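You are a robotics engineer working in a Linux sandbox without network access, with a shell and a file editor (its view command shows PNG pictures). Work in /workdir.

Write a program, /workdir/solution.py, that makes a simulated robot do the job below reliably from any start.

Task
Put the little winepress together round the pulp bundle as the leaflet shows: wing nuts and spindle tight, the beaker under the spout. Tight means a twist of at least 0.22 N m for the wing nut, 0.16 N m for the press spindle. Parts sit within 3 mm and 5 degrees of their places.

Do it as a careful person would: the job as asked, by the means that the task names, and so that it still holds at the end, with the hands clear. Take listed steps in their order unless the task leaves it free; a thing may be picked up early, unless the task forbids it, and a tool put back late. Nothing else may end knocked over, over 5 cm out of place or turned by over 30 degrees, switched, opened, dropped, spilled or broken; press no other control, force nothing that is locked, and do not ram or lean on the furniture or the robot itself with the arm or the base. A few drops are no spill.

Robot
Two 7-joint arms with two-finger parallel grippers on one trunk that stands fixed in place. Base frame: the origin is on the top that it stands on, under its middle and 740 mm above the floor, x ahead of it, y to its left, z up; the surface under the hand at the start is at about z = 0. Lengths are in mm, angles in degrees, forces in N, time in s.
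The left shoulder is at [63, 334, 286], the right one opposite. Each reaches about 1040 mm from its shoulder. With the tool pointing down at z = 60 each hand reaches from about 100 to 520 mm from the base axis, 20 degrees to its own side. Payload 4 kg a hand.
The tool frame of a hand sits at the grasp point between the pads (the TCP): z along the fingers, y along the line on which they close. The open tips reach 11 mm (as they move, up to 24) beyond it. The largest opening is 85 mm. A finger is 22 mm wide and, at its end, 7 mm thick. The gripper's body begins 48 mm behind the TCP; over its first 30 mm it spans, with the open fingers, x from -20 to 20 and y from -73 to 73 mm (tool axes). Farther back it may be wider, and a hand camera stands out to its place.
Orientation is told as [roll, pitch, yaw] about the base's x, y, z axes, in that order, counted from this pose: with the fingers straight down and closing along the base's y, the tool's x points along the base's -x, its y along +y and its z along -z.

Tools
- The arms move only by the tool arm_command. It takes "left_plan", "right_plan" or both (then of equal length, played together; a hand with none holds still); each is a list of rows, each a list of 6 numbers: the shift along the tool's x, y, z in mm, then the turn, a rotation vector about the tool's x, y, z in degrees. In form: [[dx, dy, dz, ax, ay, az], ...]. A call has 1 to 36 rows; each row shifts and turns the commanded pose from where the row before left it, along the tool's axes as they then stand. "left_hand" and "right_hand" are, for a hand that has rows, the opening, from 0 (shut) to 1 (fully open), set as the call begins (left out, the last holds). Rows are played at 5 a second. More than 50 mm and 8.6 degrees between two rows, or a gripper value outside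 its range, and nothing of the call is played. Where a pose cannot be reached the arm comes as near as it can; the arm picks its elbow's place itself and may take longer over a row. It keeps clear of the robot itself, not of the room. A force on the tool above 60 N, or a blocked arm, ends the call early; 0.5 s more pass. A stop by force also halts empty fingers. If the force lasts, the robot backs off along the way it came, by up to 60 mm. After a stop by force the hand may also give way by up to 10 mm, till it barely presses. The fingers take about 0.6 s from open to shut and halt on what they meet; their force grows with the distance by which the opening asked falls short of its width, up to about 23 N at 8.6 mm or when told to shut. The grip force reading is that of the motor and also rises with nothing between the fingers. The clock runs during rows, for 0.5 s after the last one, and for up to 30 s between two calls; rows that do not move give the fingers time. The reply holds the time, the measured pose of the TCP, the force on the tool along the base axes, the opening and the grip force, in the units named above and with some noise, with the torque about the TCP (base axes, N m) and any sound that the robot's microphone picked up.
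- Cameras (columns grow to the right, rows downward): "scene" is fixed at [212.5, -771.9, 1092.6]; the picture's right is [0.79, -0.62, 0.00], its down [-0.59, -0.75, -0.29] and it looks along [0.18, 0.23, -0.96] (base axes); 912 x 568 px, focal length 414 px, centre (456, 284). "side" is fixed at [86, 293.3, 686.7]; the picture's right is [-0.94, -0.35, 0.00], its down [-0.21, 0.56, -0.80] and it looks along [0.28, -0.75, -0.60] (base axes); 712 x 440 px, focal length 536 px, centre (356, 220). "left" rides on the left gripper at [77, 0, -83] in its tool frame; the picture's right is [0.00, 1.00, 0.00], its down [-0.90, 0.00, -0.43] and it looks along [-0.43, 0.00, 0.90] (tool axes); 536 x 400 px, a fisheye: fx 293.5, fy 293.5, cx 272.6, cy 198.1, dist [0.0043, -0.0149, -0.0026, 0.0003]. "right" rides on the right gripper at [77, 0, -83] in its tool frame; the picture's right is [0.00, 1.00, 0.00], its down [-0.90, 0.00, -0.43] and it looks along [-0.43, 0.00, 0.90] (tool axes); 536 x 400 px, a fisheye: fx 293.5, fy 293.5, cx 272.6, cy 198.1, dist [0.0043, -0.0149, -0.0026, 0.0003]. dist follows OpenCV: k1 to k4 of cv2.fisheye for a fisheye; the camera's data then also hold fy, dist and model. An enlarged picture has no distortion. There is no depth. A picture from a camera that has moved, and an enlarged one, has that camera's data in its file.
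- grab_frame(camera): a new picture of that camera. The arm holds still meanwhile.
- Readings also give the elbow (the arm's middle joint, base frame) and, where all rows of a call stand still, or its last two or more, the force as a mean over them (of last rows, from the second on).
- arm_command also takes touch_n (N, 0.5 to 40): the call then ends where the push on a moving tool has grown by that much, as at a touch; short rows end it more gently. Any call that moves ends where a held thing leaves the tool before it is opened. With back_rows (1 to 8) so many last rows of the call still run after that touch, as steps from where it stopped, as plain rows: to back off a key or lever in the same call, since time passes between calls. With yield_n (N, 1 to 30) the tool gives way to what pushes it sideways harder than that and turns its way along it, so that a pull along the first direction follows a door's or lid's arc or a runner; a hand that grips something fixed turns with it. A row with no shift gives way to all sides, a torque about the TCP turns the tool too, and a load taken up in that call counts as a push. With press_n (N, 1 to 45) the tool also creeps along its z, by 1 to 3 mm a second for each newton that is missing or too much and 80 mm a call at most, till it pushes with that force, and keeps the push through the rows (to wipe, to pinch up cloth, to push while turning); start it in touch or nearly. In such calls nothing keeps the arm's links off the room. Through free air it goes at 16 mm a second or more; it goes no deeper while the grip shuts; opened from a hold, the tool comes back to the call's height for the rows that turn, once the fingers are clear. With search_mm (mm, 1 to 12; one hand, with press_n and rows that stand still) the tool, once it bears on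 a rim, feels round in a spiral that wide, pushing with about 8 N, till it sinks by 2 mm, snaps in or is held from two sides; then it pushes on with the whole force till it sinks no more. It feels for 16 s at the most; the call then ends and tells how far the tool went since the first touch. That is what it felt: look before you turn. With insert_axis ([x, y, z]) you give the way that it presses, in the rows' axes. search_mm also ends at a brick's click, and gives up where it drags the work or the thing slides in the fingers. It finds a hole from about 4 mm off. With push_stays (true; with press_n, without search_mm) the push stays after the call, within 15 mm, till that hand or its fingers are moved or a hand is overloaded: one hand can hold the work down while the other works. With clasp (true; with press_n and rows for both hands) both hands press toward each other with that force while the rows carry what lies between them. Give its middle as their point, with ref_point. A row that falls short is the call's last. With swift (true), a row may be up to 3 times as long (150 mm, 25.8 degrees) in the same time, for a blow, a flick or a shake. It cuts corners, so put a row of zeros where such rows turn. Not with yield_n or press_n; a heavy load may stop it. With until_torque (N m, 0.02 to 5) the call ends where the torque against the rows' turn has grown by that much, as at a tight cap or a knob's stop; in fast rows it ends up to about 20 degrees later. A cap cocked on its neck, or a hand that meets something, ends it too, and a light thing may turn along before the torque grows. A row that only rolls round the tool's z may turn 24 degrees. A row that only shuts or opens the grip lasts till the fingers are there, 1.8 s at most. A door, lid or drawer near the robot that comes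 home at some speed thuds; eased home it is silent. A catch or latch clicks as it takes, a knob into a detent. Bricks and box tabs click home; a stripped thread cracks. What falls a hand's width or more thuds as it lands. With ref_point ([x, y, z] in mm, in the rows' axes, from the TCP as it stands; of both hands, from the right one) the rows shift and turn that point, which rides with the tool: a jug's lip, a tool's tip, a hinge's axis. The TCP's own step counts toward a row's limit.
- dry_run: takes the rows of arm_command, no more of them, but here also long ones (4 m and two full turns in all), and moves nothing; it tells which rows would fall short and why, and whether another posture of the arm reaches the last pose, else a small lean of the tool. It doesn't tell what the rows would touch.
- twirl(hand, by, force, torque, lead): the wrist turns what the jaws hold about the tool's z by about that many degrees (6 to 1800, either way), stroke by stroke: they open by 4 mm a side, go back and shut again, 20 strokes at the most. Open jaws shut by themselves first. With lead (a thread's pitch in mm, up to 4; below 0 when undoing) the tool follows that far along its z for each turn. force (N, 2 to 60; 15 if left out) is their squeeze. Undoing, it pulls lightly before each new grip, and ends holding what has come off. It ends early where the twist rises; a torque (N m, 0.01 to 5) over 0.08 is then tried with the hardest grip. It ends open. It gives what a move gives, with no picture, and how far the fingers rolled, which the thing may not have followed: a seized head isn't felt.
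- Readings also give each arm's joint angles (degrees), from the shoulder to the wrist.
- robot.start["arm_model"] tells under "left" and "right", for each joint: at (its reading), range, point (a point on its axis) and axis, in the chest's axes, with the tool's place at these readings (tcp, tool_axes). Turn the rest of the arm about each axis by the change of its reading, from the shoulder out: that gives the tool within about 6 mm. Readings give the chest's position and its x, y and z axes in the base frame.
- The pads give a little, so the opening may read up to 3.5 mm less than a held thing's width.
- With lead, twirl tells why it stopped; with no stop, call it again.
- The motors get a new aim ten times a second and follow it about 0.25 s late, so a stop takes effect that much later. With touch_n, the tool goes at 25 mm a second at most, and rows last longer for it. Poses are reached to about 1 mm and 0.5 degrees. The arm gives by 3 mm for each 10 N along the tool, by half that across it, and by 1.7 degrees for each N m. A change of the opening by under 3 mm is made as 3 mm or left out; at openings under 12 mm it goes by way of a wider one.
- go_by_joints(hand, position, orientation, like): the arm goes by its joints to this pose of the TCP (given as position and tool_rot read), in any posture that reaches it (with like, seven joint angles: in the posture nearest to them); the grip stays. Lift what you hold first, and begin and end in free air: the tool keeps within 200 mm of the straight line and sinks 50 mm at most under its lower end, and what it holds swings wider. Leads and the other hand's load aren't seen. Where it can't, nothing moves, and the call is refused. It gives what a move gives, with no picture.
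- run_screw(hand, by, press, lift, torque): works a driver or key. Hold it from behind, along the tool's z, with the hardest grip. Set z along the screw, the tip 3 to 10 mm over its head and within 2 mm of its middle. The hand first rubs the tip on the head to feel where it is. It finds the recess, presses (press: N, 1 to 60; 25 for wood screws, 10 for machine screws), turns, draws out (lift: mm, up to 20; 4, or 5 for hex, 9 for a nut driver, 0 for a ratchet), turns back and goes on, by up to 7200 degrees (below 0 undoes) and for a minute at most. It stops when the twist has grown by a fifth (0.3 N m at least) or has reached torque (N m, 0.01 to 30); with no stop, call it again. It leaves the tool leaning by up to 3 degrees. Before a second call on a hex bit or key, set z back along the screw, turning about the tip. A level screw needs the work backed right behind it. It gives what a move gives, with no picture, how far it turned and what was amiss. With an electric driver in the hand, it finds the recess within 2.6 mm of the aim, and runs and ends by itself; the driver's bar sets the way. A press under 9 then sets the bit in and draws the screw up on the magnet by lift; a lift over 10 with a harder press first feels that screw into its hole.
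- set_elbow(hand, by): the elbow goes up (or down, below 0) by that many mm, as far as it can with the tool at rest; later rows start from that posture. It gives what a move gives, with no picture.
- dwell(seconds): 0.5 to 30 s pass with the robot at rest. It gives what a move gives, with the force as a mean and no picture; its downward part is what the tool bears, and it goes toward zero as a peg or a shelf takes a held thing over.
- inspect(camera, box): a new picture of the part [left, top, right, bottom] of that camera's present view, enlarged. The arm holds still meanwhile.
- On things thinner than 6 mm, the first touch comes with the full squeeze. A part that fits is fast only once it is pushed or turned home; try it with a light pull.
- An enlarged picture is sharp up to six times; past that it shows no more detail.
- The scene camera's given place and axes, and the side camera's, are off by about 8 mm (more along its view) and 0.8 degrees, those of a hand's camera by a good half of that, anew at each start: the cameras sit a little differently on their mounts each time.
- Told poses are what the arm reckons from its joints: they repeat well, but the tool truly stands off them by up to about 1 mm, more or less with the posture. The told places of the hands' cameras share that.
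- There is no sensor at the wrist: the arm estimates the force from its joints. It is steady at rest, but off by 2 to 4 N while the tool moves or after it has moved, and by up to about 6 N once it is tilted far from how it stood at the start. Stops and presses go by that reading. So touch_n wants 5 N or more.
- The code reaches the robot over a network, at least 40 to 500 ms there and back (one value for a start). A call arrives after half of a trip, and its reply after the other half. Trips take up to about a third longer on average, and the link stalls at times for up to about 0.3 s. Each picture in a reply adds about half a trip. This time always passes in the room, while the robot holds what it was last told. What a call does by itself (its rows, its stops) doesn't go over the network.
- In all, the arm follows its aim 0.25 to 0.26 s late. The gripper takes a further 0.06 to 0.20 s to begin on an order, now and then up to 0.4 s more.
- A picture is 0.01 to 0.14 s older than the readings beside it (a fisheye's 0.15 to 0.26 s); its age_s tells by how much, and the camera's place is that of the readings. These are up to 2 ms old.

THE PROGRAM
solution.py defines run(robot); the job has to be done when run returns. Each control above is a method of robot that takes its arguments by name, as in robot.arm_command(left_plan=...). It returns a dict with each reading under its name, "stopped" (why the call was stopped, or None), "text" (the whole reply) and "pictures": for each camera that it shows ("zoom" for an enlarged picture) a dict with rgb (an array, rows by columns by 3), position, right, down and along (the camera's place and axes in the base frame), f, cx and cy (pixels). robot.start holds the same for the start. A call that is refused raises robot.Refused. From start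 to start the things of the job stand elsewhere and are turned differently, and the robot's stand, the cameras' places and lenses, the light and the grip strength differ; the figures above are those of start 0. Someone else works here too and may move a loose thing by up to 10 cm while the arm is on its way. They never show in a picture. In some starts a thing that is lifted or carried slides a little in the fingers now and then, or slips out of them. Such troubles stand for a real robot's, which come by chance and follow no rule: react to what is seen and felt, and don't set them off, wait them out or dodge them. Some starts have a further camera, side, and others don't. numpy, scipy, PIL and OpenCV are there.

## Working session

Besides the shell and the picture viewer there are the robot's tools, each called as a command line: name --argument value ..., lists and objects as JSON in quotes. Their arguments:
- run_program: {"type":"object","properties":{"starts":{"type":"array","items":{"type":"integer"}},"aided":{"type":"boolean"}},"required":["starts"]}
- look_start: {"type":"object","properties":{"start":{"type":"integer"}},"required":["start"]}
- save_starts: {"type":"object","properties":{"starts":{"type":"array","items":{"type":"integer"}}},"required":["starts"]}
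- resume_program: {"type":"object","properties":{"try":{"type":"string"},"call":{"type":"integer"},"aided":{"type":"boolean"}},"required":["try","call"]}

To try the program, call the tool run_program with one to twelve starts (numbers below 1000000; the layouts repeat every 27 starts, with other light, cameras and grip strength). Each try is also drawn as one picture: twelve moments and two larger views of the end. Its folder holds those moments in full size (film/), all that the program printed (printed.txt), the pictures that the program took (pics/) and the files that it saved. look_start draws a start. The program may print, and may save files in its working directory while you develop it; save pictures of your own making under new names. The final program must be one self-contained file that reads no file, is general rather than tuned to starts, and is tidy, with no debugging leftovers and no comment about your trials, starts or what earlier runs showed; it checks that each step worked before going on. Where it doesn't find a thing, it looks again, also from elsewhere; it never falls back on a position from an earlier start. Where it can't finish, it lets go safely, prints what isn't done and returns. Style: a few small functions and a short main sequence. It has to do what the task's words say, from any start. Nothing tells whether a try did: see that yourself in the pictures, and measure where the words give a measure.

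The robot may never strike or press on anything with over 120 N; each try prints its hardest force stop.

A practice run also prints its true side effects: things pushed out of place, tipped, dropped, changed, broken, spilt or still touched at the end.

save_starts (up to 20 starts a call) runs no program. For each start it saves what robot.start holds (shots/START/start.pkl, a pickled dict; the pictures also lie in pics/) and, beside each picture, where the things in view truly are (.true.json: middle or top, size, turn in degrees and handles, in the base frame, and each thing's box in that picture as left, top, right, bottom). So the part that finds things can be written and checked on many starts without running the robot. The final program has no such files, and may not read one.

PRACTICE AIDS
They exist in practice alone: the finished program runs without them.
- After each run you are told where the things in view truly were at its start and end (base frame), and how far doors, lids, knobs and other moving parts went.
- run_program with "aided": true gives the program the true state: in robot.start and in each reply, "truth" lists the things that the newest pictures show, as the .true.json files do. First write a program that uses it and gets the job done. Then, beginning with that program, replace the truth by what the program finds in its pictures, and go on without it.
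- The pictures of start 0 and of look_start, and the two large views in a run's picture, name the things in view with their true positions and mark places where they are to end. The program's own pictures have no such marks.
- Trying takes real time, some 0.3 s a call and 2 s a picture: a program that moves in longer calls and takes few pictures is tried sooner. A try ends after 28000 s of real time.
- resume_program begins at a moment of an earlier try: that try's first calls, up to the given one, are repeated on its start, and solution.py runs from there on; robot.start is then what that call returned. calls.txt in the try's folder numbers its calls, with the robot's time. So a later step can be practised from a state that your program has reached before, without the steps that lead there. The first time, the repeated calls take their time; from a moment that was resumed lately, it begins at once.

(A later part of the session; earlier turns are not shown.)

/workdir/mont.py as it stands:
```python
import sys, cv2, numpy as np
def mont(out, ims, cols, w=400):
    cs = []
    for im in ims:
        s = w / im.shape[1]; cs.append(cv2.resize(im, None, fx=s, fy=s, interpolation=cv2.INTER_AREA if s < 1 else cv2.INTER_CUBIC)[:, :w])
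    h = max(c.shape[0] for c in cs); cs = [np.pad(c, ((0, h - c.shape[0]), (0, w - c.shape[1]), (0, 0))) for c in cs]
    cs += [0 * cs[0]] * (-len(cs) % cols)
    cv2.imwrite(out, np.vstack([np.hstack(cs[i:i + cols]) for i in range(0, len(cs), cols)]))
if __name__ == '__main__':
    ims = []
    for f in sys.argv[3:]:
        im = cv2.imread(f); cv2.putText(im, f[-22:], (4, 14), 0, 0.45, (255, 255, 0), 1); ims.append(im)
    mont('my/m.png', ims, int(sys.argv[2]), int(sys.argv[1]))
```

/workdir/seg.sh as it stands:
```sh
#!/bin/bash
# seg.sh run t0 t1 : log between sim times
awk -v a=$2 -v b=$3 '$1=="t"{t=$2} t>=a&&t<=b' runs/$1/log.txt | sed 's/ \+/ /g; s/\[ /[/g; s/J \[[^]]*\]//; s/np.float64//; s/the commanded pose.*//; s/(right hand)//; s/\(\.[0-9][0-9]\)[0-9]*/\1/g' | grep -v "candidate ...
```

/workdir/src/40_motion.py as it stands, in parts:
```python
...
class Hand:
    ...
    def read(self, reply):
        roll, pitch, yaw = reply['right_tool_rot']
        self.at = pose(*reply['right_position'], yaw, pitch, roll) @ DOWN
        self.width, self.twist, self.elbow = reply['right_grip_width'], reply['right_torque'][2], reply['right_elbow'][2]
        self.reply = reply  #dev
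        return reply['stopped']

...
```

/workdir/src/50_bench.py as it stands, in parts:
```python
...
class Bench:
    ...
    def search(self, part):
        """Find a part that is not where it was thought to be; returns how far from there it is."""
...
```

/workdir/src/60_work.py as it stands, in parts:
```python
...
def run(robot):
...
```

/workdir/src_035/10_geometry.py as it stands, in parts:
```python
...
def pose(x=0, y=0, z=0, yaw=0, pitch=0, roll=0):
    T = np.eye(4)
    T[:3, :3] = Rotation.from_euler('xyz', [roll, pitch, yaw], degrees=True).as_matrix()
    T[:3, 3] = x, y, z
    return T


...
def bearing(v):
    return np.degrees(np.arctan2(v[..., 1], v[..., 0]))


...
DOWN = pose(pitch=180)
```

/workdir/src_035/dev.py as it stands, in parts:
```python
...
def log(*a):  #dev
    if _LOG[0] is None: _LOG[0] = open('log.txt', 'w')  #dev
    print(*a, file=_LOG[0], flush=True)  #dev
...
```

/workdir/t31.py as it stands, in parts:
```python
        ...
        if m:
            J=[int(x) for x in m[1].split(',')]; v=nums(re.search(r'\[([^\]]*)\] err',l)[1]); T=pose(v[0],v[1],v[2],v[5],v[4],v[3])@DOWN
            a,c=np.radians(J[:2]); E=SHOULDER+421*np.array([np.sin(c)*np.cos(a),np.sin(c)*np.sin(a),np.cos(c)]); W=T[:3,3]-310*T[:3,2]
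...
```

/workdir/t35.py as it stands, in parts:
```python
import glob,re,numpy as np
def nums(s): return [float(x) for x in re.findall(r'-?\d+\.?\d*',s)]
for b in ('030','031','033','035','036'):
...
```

```bash
cd /workdir && ./seg.sh 036_start105 624 640 200; python3 - <<'E'
import subprocess,re
def last(run,t):
    L=open(f'runs/{run}/log.txt').read().split('\n'); T=0; out=[]
    for l in L:
        w=l.split()
        if w and w[0]=='t': T=float(w[1])
        m=re.search(r'-> (fit\d+)',l)
        if m and t[0]<=T<=t[1]: out.append(f'runs/{run}/{m[1]}.jpg')
    return out
f=last('036_start105',(620,645))[-5:]+last('036_start90',(1060,1100))[-6:]+last('036_start96',(1085,1130))[:1]
subprocess.run(['python3','mont.py','380','4']+f)
E
./seg.sh 036_start90 1062 1095 200
```

```text
 t 624.3 8 [553.8 -693.5 75.9 0.1 -0.2 150.1] err [0.1 0.4 -0.8 -0.2 -0.1 0.2] F [1.0, 0.1, -1.8] Tz -0.13 w 18.9  
hold nut 0.5 moved [-0.8 -0.1 -0.1 -0.8 0.5 0.4] fit128
 t 627.9 13 [391.3 -536.3 248.2 -0.5 -0.9 150.5] err [-0.3 0.4 -0.4 -0.1 0. 0.2] F [-1.1, -0.4, -0.2] Tz 0.04 w 18.9  
hold nut 0.51 moved [0. -0. -0. -0.2 0.2 0.1] fit129
press 0.38 moved [1. -0.8 1.9 -0. 0. 0.2] fit130
 t 629.2 2 [391.2 -537.5 249.4 -1. -1. 150.9] err [-0.4 0.8 -0.2 0.2 0.2 0.2] F [-0.7, -0.8, -1.5] Tz -0.02 w 18.9  
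 t 631.4 5 {'touch_n': 8} [392. -537.7 226.9 -0.9 -1. 151. ] err [0.3 0.4 -7.7 0.1 0.2 0.1] F [0.2, -0.4, 0.3] Tz 0.06 w 18.9  stopped in row 5 : the force on the tool changed by as much as was asked;
put short by [0.7 0.1 -2.3 0.1 0.1 -0.1] 2.2
 t 632.3 1 {'right_hand': 0.37} [392. -537.7 226.9 -0.9 -1. 151. ] err [0.4 0.5 -0.1 0.1 0.2 0.1] F [0.3, -0.4, 0.2] Tz 0.09 w 32.0  
 t 633.9 5 [391.6 -537.2 282.4 -0.9 -0.9 151. ] err [-0.2 0.3 -0.5 0.1 0.3 0.1] F [0.9, 1.5, -0.3] Tz -0.17 w 32.0  
 t 635.1 1 {'right_hand': 1.0} [391.7 -537.3 282.1 -0.9 -1. 151. ] err [-0.1 0.3 -0.2 0.1 0.2 0.1] F [1.3, 2.0, 0.5] Tz -0.15 w 85.2  
locate nut 0.15 [397.4 -543.5 182.6 -16.8 10.6 131.8] moved [-9.1 2.8 -15.8 -14.9 13.2 -17.1] fit131
TROUBLE the nut sits badly
grip nut direct 1.01 [390.8 -536.6 225. -0. 0. 150.6] 18.8
 t 636.8 3 {'right_hand': 1.0} [390.7 -536.5 280. -0.1 0.2 150.5] err [-0.2 0. -0. 0.1 0.2 0.1] F [0.8, 0.0, 1.1] Tz 0.04 w 85.2  
locate nut 0.09 [391.1 -543.7 197.5 -0.2 0.9 143.6] moved [-3.7 6. -0.9 -0.2 0.9 -7. ] fit132
SEARCH nut


 t 1063.4 1 {'right_hand': 0.0} [55.1 -730.8 25.7 0.4 -35. 31.3] err [0.3 -0. 0.1 0. -0.1 0.1] F [2.0, -0.3, 1.5] Tz 0.26 w 57.1  
 t 1065.6 8 [55.1 -731. 76.5 0.4 -34.9 31.4] err [-0.1 -0.2 -0.6 -0. -0. 0. ] F [0.4, 0.5, -1.5] Tz -0.02 w 57.1  
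hold spindle 0.46 moved [-1.4 -0.2 6.5 1.3 13. -2.5] fit158
 t 1072.5 27 [369.5 -363.8 287.8 -1.8 41.6 90.8] err [0.1 -0.1 -0.3 0. -0.1 0.1] F [-0.5, -1.9, 0.0] Tz -0.05 w 56.9  
hold spindle 0.33 moved [2.3 0.5 -1.8 0.9 0.5 -1.5] fit159
press 0.33 moved [-0. 1.1 -0.3 0. -0. -0.2] fit160
 t 1075.1 2 [370.3 -363.7 283.9 -2.4 41.3 88.6] err [-0. 0.9 0.1 0.2 0.1 0.1] F [0.0, -1.6, -1.2] Tz 0.05 w 56.9  
 t 1077.3 7 {'touch_n': 8} [371.3 -364.1 256.4 -2.6 41.4 88.4] err [15.1 -0.7 -16.6 0.3 0.2 0.2] F [-0.3, -0.9, -1.3] Tz -0.02 w 56.4  stopped in row 5 : the force on the tool changed by as much as wa
put short by [11.7 -0.4 -12.5 0.3 0.3 0.2] 17.1
 t 1088.1 1 {'press_n': 8, 'insert_axis': [-0.65, 0.02, 0.75], 'search_mm': 6} [368. -361.5 248.2 -2.2 41.2 88.6] err [-7. 3.4 4.7 0.1 -0. 0.1] F [0.2, -2.8, -2.0] Tz -0.15 w 55.9  the right tool went
FEEL stopped in row 1 : it sank and bears again, or is held from two sides; 
put short by [4.4 3.1 -8.1 0. 0. 0. ] 8.9
 t 1089.1 1 {'right_hand': 0.82} [368. -361.5 248.1 -2.2 41.2 88.6] err [-0.1 0. 0.1 -0. 0. -0. ] F [0.2, -2.8, -1.0] Tz -0.17 w 70.3  
 t 1091.1 6 [367.7 -346.9 319.8 -2.3 41.2 88.5] err [-0. -0.2 -0.1 0. 0. 0.1] F [-1.0, -1.1, -1.6] Tz -0.07 w 70.3  
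 t 1092.1 1 {'right_hand': 1.0} [367.7 -346.9 319.7 -2.3 41.2 88.6] err [-0.1 -0.2 0. 0.1 -0. -0. ] F [-1.1, -1.1, -1.7] Tz -0.07 w 85.2  
locate spindle 0.26 [366.4 -367.5 161.6 17.2 3.7 -3.1] moved [-6. 10.7 -7.9 17.1 4. 1.4] fit161
press 0.34 moved [0.4 -0. -0.2 0. -0. -0. ] fit162
offset spindle [-3.4 2.3 0. ] -9.2 17.5
TROUBLE the spindle sits badly
grip spindle direct 0.27 [369.2 -385.9 231.9 -0. -5. 86.9] 56
```

View /workdir/my/m.png

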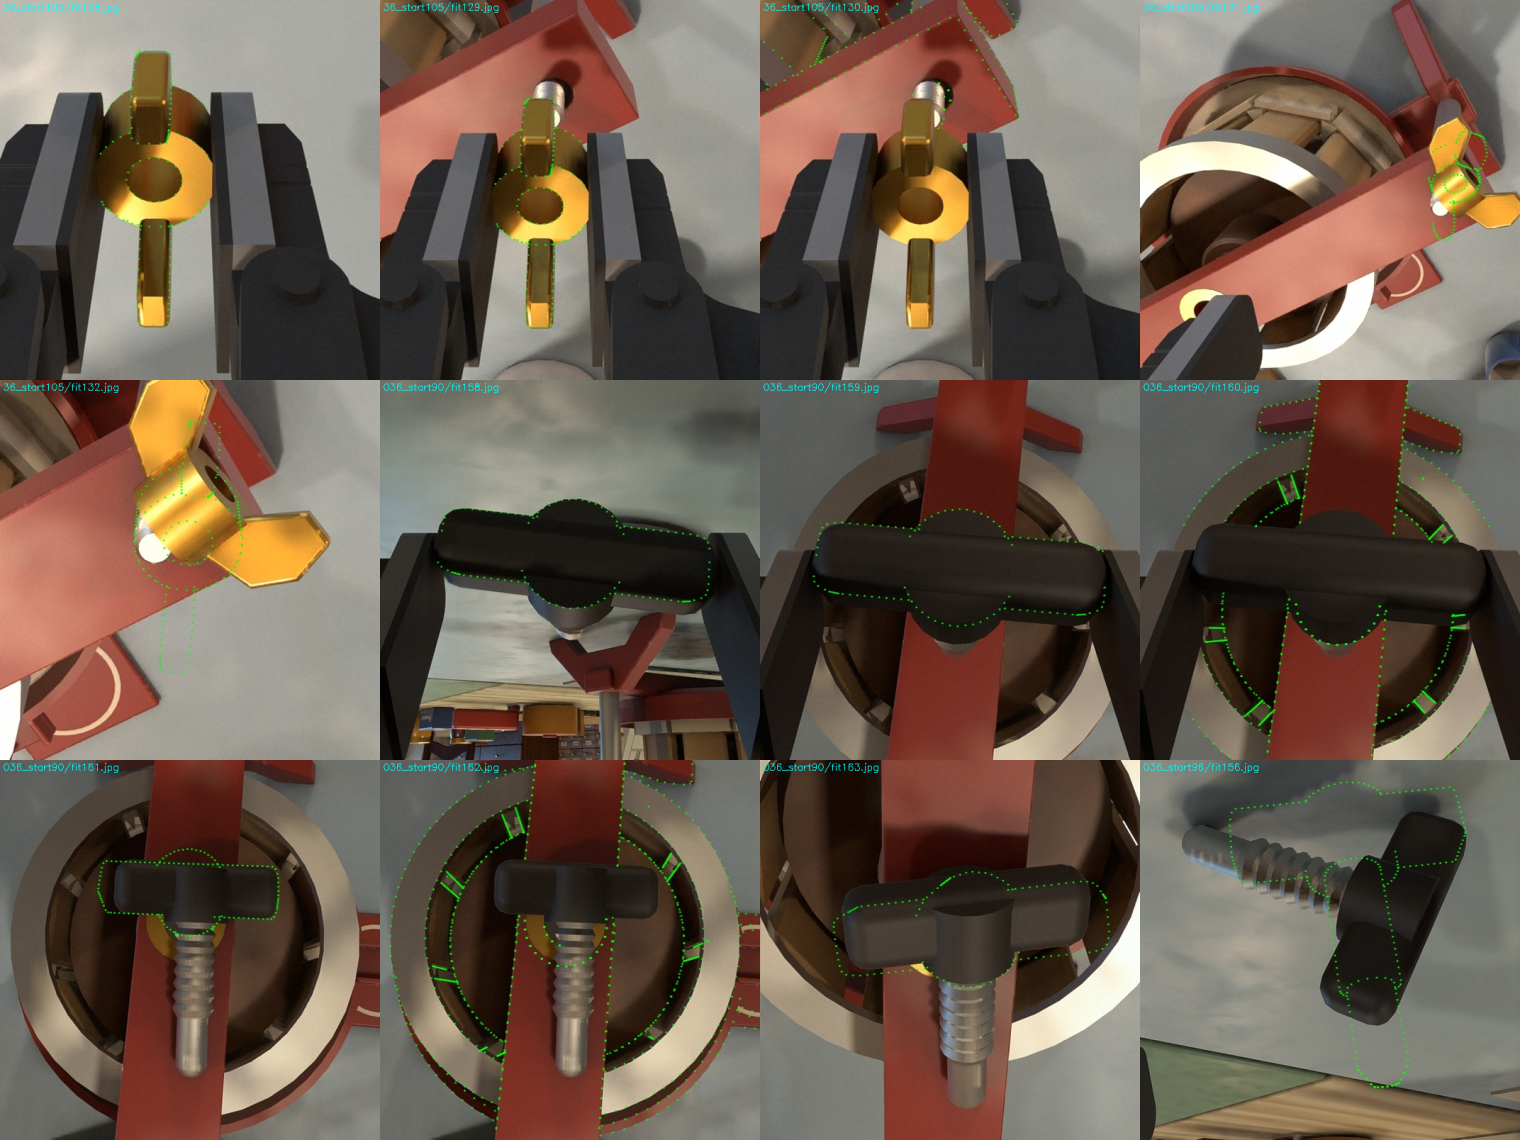

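```bash
cd /workdir && cat > t36.py <<'E'
exec(open('dv.py').read())
import re
def nums(s): return [float(x) for x in re.findall(r'-?\d+\.?\d*',s)]
R={}
for d in sorted(glob.glob('runs/03[0356]_*')+glob.glob('runs/031_*')):
    if d[5:8]=='035' and d[-2:] in ('96','98','99','07'): continue
    L=open(d+'/log.txt').read().split('\n'); part=None
    for i,l in enumerate(L):
        w=l.split()
        if not w: continue
        if w[0]=='grip': part=w[1]+w[2][0]
        if w[0]=='t': v=nums(re.search(r'\[([^\]]*)\] err',l)[1]); T=pose(v[0],v[1],v[2],v[5],v[4],v[3])@DOWN
        if w[0]=='put' and part[-1]=='d':
            g=nums(l); felt=L[i-1].startswith('FEEL'); nxt=any(x.startswith('FEEL') for x in L[i+1:i+3])
            R.setdefault(part,[]).append((d[5:].replace('_start',':'),felt,nxt,np.array(g[:3]),T[:3,:3]@g[:3],g[-1],bearing(T[:3,0])))
for p in ('beamd','nutd','spindled','staved'):
    r=R[p]; a=[x for x in r if x[1]]; f=[x for x in r if not x[1]]
    print(p,len(f),'needed feel',sum(x[2] for x in f),'first touch world',np.mean([x[4] for x in f],0).round(2),'after feel tool',np.median([x[3] for x in a],0),'world',np.median([x[4] for x in a],0))
    if p!='staved': print('  ',' '.join(f'{x[0][1:]}({x[4][0]:.1f},{x[4][1]:.1f}|{x[3][0]:.1f},{x[3][1]:.1f})' for x in a))
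print('nut straight',sorted(x[5] for x in R['nutd'] if not x[1]))
print('nut felt',sorted(x[5] for x in R['nutd'] if x[1]))
print('spindle',sorted(x[5] for x in R['spindled'] if not x[1]),sorted(x[5] for x in R['spindled'] if x[1]))
E
python3 t36.py
```

```text
beamd 43 needed feel 23 first touch world [ 0.3  0.1 14.4] after feel tool [-1.6  0.4  0.9] world [-0.6  1.5 -0.9]
   30:51(-1.5,0.7|-0.7,1.5) 30:54(-0.2,1.1|-1.1,0.1) 30:55(0.1,6.7|-4.6,0.2) 30:58(-0.7,2.0|-1.9,0.7) 31:60(-1.3,-0.1|0.2,1.3) 31:61(-1.5,5.7|-6.1,1.4) 31:63(0.6,1.6|-1.6,-0.5) 31:66(0.5,1.5|-1.5,-0.6) 33:67(-0.2,2.6|-2.6,0.2) 33:69(-0.0,1.2|-1.2,-0.0) 33:72(-1.2,0.4|-0.2,1.3) 33:86(-0.7,1.0|-0.9,0.7) 33:88(-0.6,2.9|-3.0,0.4) 33:92(-0.4,0.1|0.1,0.4) 33:93(-0.1,1.5|-1.5,-0.0) 35:102(-0.3,0.4|-0.4,0.3) 36:103(-0.6,1.7|-1.7,0.6) 36:105(-0.1,3.0|-3.0,0.1) 36:107(-2.3,-0.7|-2.3,0.7) 36:84(-2.0,-0.2|-2.0,0.1) 36:85(0.4,1.7|-1.6,-0.4) 36:90(-0.9,2.4|-2.3,1.1) 36:99(-1.1,2.0|-1.8,1.5)
nutd 82 needed feel 44 first touch world [ 0.3 -0.1  2.1] after feel tool [-0.6 -0.7  0.9] world [-0.3  1.  -0.9]
   30:51(-2.6,0.8|-2.7,0.6) 30:53(-1.2,1.0|0.3,-1.6) 30:54(-1.7,0.8|-1.8,0.5) 30:54(-1.8,0.7|-1.9,-0.3) 30:56(-0.9,1.2|-1.5,-0.1) 30:58(0.5,1.4|0.5,-1.4) 30:58(-1.3,1.4|-1.9,-0.1) 31:59(-0.0,-0.9|-0.0,0.9) 31:60(-1.7,-0.4|-1.0,1.4) 31:63(1.2,2.1|1.5,-1.9) 31:63(-0.9,1.2|-1.4,-0.6) 31:64(-0.0,1.0|-0.7,-0.7) 31:66(2.5,-0.5|2.4,0.6) 33:67(-1.4,3.3|-2.8,-2.2) 33:67(-0.5,2.6|0.3,-2.6) 33:69(-1.3,1.0|-1.6,0.2) 33:69(-0.6,1.5|-0.9,-1.3) 33:70(2.0,0.1|1.9,-0.6) 33:70(-1.6,-0.0|-1.4,-0.8) 33:71(0.8,1.8|-0.3,-2.0) 33:71(0.0,2.6|0.2,-2.6) 33:72(1.2,1.6|0.9,-1.8) 33:72(-0.6,1.3|-1.3,-0.6) 33:86(-2.0,0.7|-1.9,1.0) 33:86(-0.6,0.3|-0.6,-0.3) 33:88(1.5,0.0|1.2,-1.0) 33:92(0.6,-0.1|1.2,0.2) 33:93(-0.9,2.3|-2.2,-1.1) 33:93(-0.8,1.5|-0.7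,-1.5) 35:101(0.8,0.6|0.7,-0.7) 35:94(2.2,1.3|2.5,-0.6) 35:97(1.7,0.5|1.5,-0.9) 35:97(-2.1,0.5|-1.6,-1.5) 36:103(-1.9,1.3|-2.2,0.5) 36:107(-0.1,-1.8|-1.0,1.5) 36:84(-0.4,-1.3|-0.5,1.3) 36:85(-0.6,1.8|-0.9,-1.7) 36:85(-0.1,0.9|-0.6,-0.7) 36:90(1.2,3.1|1.9,-2.8) 36:90(0.4,0.7|0.0,-0.8) 36:91(1.5,1.8|1.5,-1.9) 36:98(3.3,1.3|3.6,-0.4) 36:99(1.6,2.2|1.2,-2.5) 36:99(3.4,-3.1|4.7,0.2)
spindled 40 needed feel 5 first touch world [0.1 0.2 3.7] after feel tool [ 2.6  1.3 -3.7] world [-2.4  1.7  0.9]
   30:51(-2.4,-1.9|-0.9,0.4) 31:59(-12.1,-1.9|24.4,4.4) 35:101(1.4,1.7|2.2,0.1) 35:94(-1.7,5.1|2.6,1.3) 36:90(-3.4,2.0|4.4,3.1)
staved 392 needed feel 12 first touch world [-0.   0.1  0.7] after feel tool [-0.7  0.   0.5] world [ 0.   0.3 -0.4]
nut straight [-2.1, -2.0, -1.4, -1.0, -0.9, -0.8, -0.7, -0.6, -0.6, -0.5, -0.5, -0.5, -0.5, -0.4, -0.4, -0.4, -0.3, -0.3, -0.3, -0.3, -0.2, -0.2, -0.1, -0.1, -0.1, -0.1, 0.0, 0.1, 0.2, 0.2, 0.3, 0.6, 0.7, 0.7, 1.0, 1.4, 1.9, 2.2, 2.5, 2.6, 2.7, 2.9, 2.9, 3.2, 3.2, 3.4, 3.5, 3.6, 3.7, 3.7, 3.7, 3.7, 3.7, 3.8, 3.8, 3.8, 3.8, 3.8, 3.8, 3.8, 3.9, 3.9, 3.9, 3.9, 3.9, 3.9, 4.1, 4.2, 4.2, 4.4, 4.5, 4.5, 4.7, 4.7, 4.7, 4.7, 5.0, 5.0, 5.1, 5.2, 5.6, 6.3]
nut felt [-6.5, -6.3, -5.1, -3.3, -3.1, -3.1, -2.8, -2.6, -2.6, -2.3, -1.9, -1.9, -1.8, -1.7, -1.5, -1.4, -1.3, -1.2, -1.1, -1.0, -1.0, -1.0, -0.8, -0.8, -0.8, -0.8, -0.7, -0.7, -0.7, -0.7, -0.6, -0.6, -0.5, -0.1, -0.1, 0.0, 0.1, 0.2, 0.2, 0.2, 0.3, 0.7, 0.8, 1.5]
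spindle [-0.5, -0.3, -0.3, 0.0, 0.0, 0.1, 0.2, 0.3, 0.4, 0.4, 0.5, 0.6, 0.7, 0.7, 1.1, 1.3, 1.4, 1.5, 1.5, 1.6, 1.7, 1.7, 1.9, 2.0, 2.2, 2.6, 2.7, 2.8, 3.0, 3.1, 3.1, 3.2, 3.3, 3.6, 4.0, 17.1, 18.3, 19.6, 21.1, 21.2] [-25.6, 0.1, 0.9, 2.3, 8.9]
```

```bash
cd /workdir && f(){ awk -v a=$2 -v b=$3 '$1=="t"{t=$2} t>=a&&t<=b' runs/$1/log.txt | sed 's/ \+/ /g; s/\[ /[/g; s/err.*J/J/' | grep -v "candidate\|-> fit"| cut -c1-190; }; f 036_start96 1284 1295; echo; f 036_start98 594 606; echo; f 036_start98 1112 1120 | head -5; python3 - <<'E'
import glob,re
out=[]
for d in sorted(glob.glob('runs/03[01356]_*')):
    L=open(d+'/log.txt').read().split('\n'); part=None
    for i,l in enumerate(L):
        w=l.split()
        if not w: continue
        if w[0]=='grip': part=w[1]+w[2][0]
        if w[0]=='put' and part=='spindled' and not L[i-1].startswith('FEEL'):
            v=re.findall(r'-?\d+\.?\d*',re.search(r'\[([^\]]*)\] err',L[i-1])[1]); out.append((round(float(v[4])),float(w[-1])))
print(sorted(out))
E
```

```text
 t 1285.0 3 [568.7 -741.1 141.5 -0.1 0.1 40.1] J [-43, 56, -12, 47, 10, 77, -106] 
TROUBLE the spindle cannot be gripped where it lies
grip spindle stop 4.5 [565.8 -748.2 23.5 0. -45. 41.3] 56
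 travel [565.8 -748.2 78.5 0. -45. 41.3] cost inf 8 top 141.0
 t 1289.2 6 [568.8 -741.1 312. -0.1 0.1 40.1] J [-39, 62, -9, 3, 9, 115, -101] right hand out of reach, approached as far as the arm can: row 5 (row 5: joint 4, 6 at its end (1 is at the sho
 t 1291.1 0 joints [504.4 -697.2 400.4 -0.1 0.1 41.4] J [-40, 42, 1, 27, 0, 111, -99] 
 travel [565.8 -748.2 78.5 0. -45. 41.3] cost inf 10 top 400.0
TROUBLE the arm has no way there
grip spindle stop 4.72 [568.1 -746.3 24.4 0. -30. 41.3] 56
 travel [568.1 -746.3 79.4 0. -30. 41.3] cost inf 10 top 400.0
 t 1293.9 1 [504.6 -697.3 399.8 0. 0.1 41.4] J [-40, 42, 1, 27, 0, 111, -99] 
 t 1294.7 0 joints [506.4 -695.7 399.6 0. 0.1 41.4] J [-39, 42, 1, 27, 0, 111, -99] 
 travel [568.1 -746.3 79.4 0. -30. 41.3] cost inf 10 top 400.0
TROUBLE the arm has no way there
grip spindle stop 5.5 [565.8 -748.2 23.5 0. -45. 41.3] 56
 travel [565.8 -748.2 78.5 0. -45. 41.3] cost inf 10 top 400.0

 t 595.3 1 {'right_hand': 0.0} [353. -736.2 23.9 0.1 -39.9 158.7] J [-31, 77, 45, 48, -20, 99, 40] 
 t 597.7 8 [353. -735.8 74.4 0.1 -39.9 158.7] J [-31, 72, 45, 48, -18, 103, 42] 
hold nut 0.53 moved [0.6 1. -0.2 -0. -0.4 0.6]
 travel [589.2 -725.8 47.4 -0.1 50.4 -119.3] cost inf 37 top 74.0
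 t 600.4 7 [353.1 -735.8 219.8 -0.1 -39.9 159. ] J [-37, 61, 28, 38, -1, 118, 38] right hand out of reach, approached as far as the arm can: row 4 (row 4: joint 6 at its end (1 is at the sho
 t 604.6 0 joints [525.4 -677.7 399.1 -0.1 -0.3 -119.5] J [-36, 43, 3, 25, -2, 112, 98] 
 travel [589.2 -725.8 47.4 -0.1 50.4 -119.3] cost inf 12 top 400.0
TROUBLE the arm has no way there
 travel [352.7 -735. 59.2 -0.4 -39.5 159.4] cost 14 14 top 400.0

 t 1112.3 1 {'right_hand': 0.0} [382. -326.4 217.8 0. 0.3 -89.8] J [-49, 64, -114, 114, 57, 99, 17] 
 t 1118.0 26 {'until_torque': 0.35} [382.1 -326.8 217.4 -0.1 -0.2 137.7] J [-58, 35, -87, 114, 37, 69, -86] stopped in row 21 (right hand): the torque grew by the amount asked; the commanded
stroke 12 180 -0.01 True
 t 1119.2 2 [381.9 -326.6 217.4 -0.1 -0.2 134.5] J [-58, 34, -86, 114, 36, 68, -88] 
prove 0.25 18.0
[(-67, 0.4), (-67, 21.2), (-66, 0.5), (-66, 2.2), (-62, 1.7), (-62, 1.9), (-61, -0.3), (-61, -0.3), (-61, 0.0), (-61, 0.1), (-61, 0.2), (-61, 1.6), (-60, 3.0), (-60, 21.1), (-58, 1.3), (-57, 0.3), (-57, 0.4), (-56, 0.0), (-56, 0.7), (-56, 1.5), (-55, -0.5), (-52, 0.6), (-48, 3.1), (-43, 2.0), (-43, 3.6), (-40, 18.3), (-38, 3.2), (1, 2.7), (5, 1.4), (9, 1.5), (41, 17.1), (43, 19.6), (55, 2.6), (55, 2.8), (55, 3.3), (55, 4.0), (59, 3.1), (60, 0.7), (60, 1.1), (60, 1.7)]
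```

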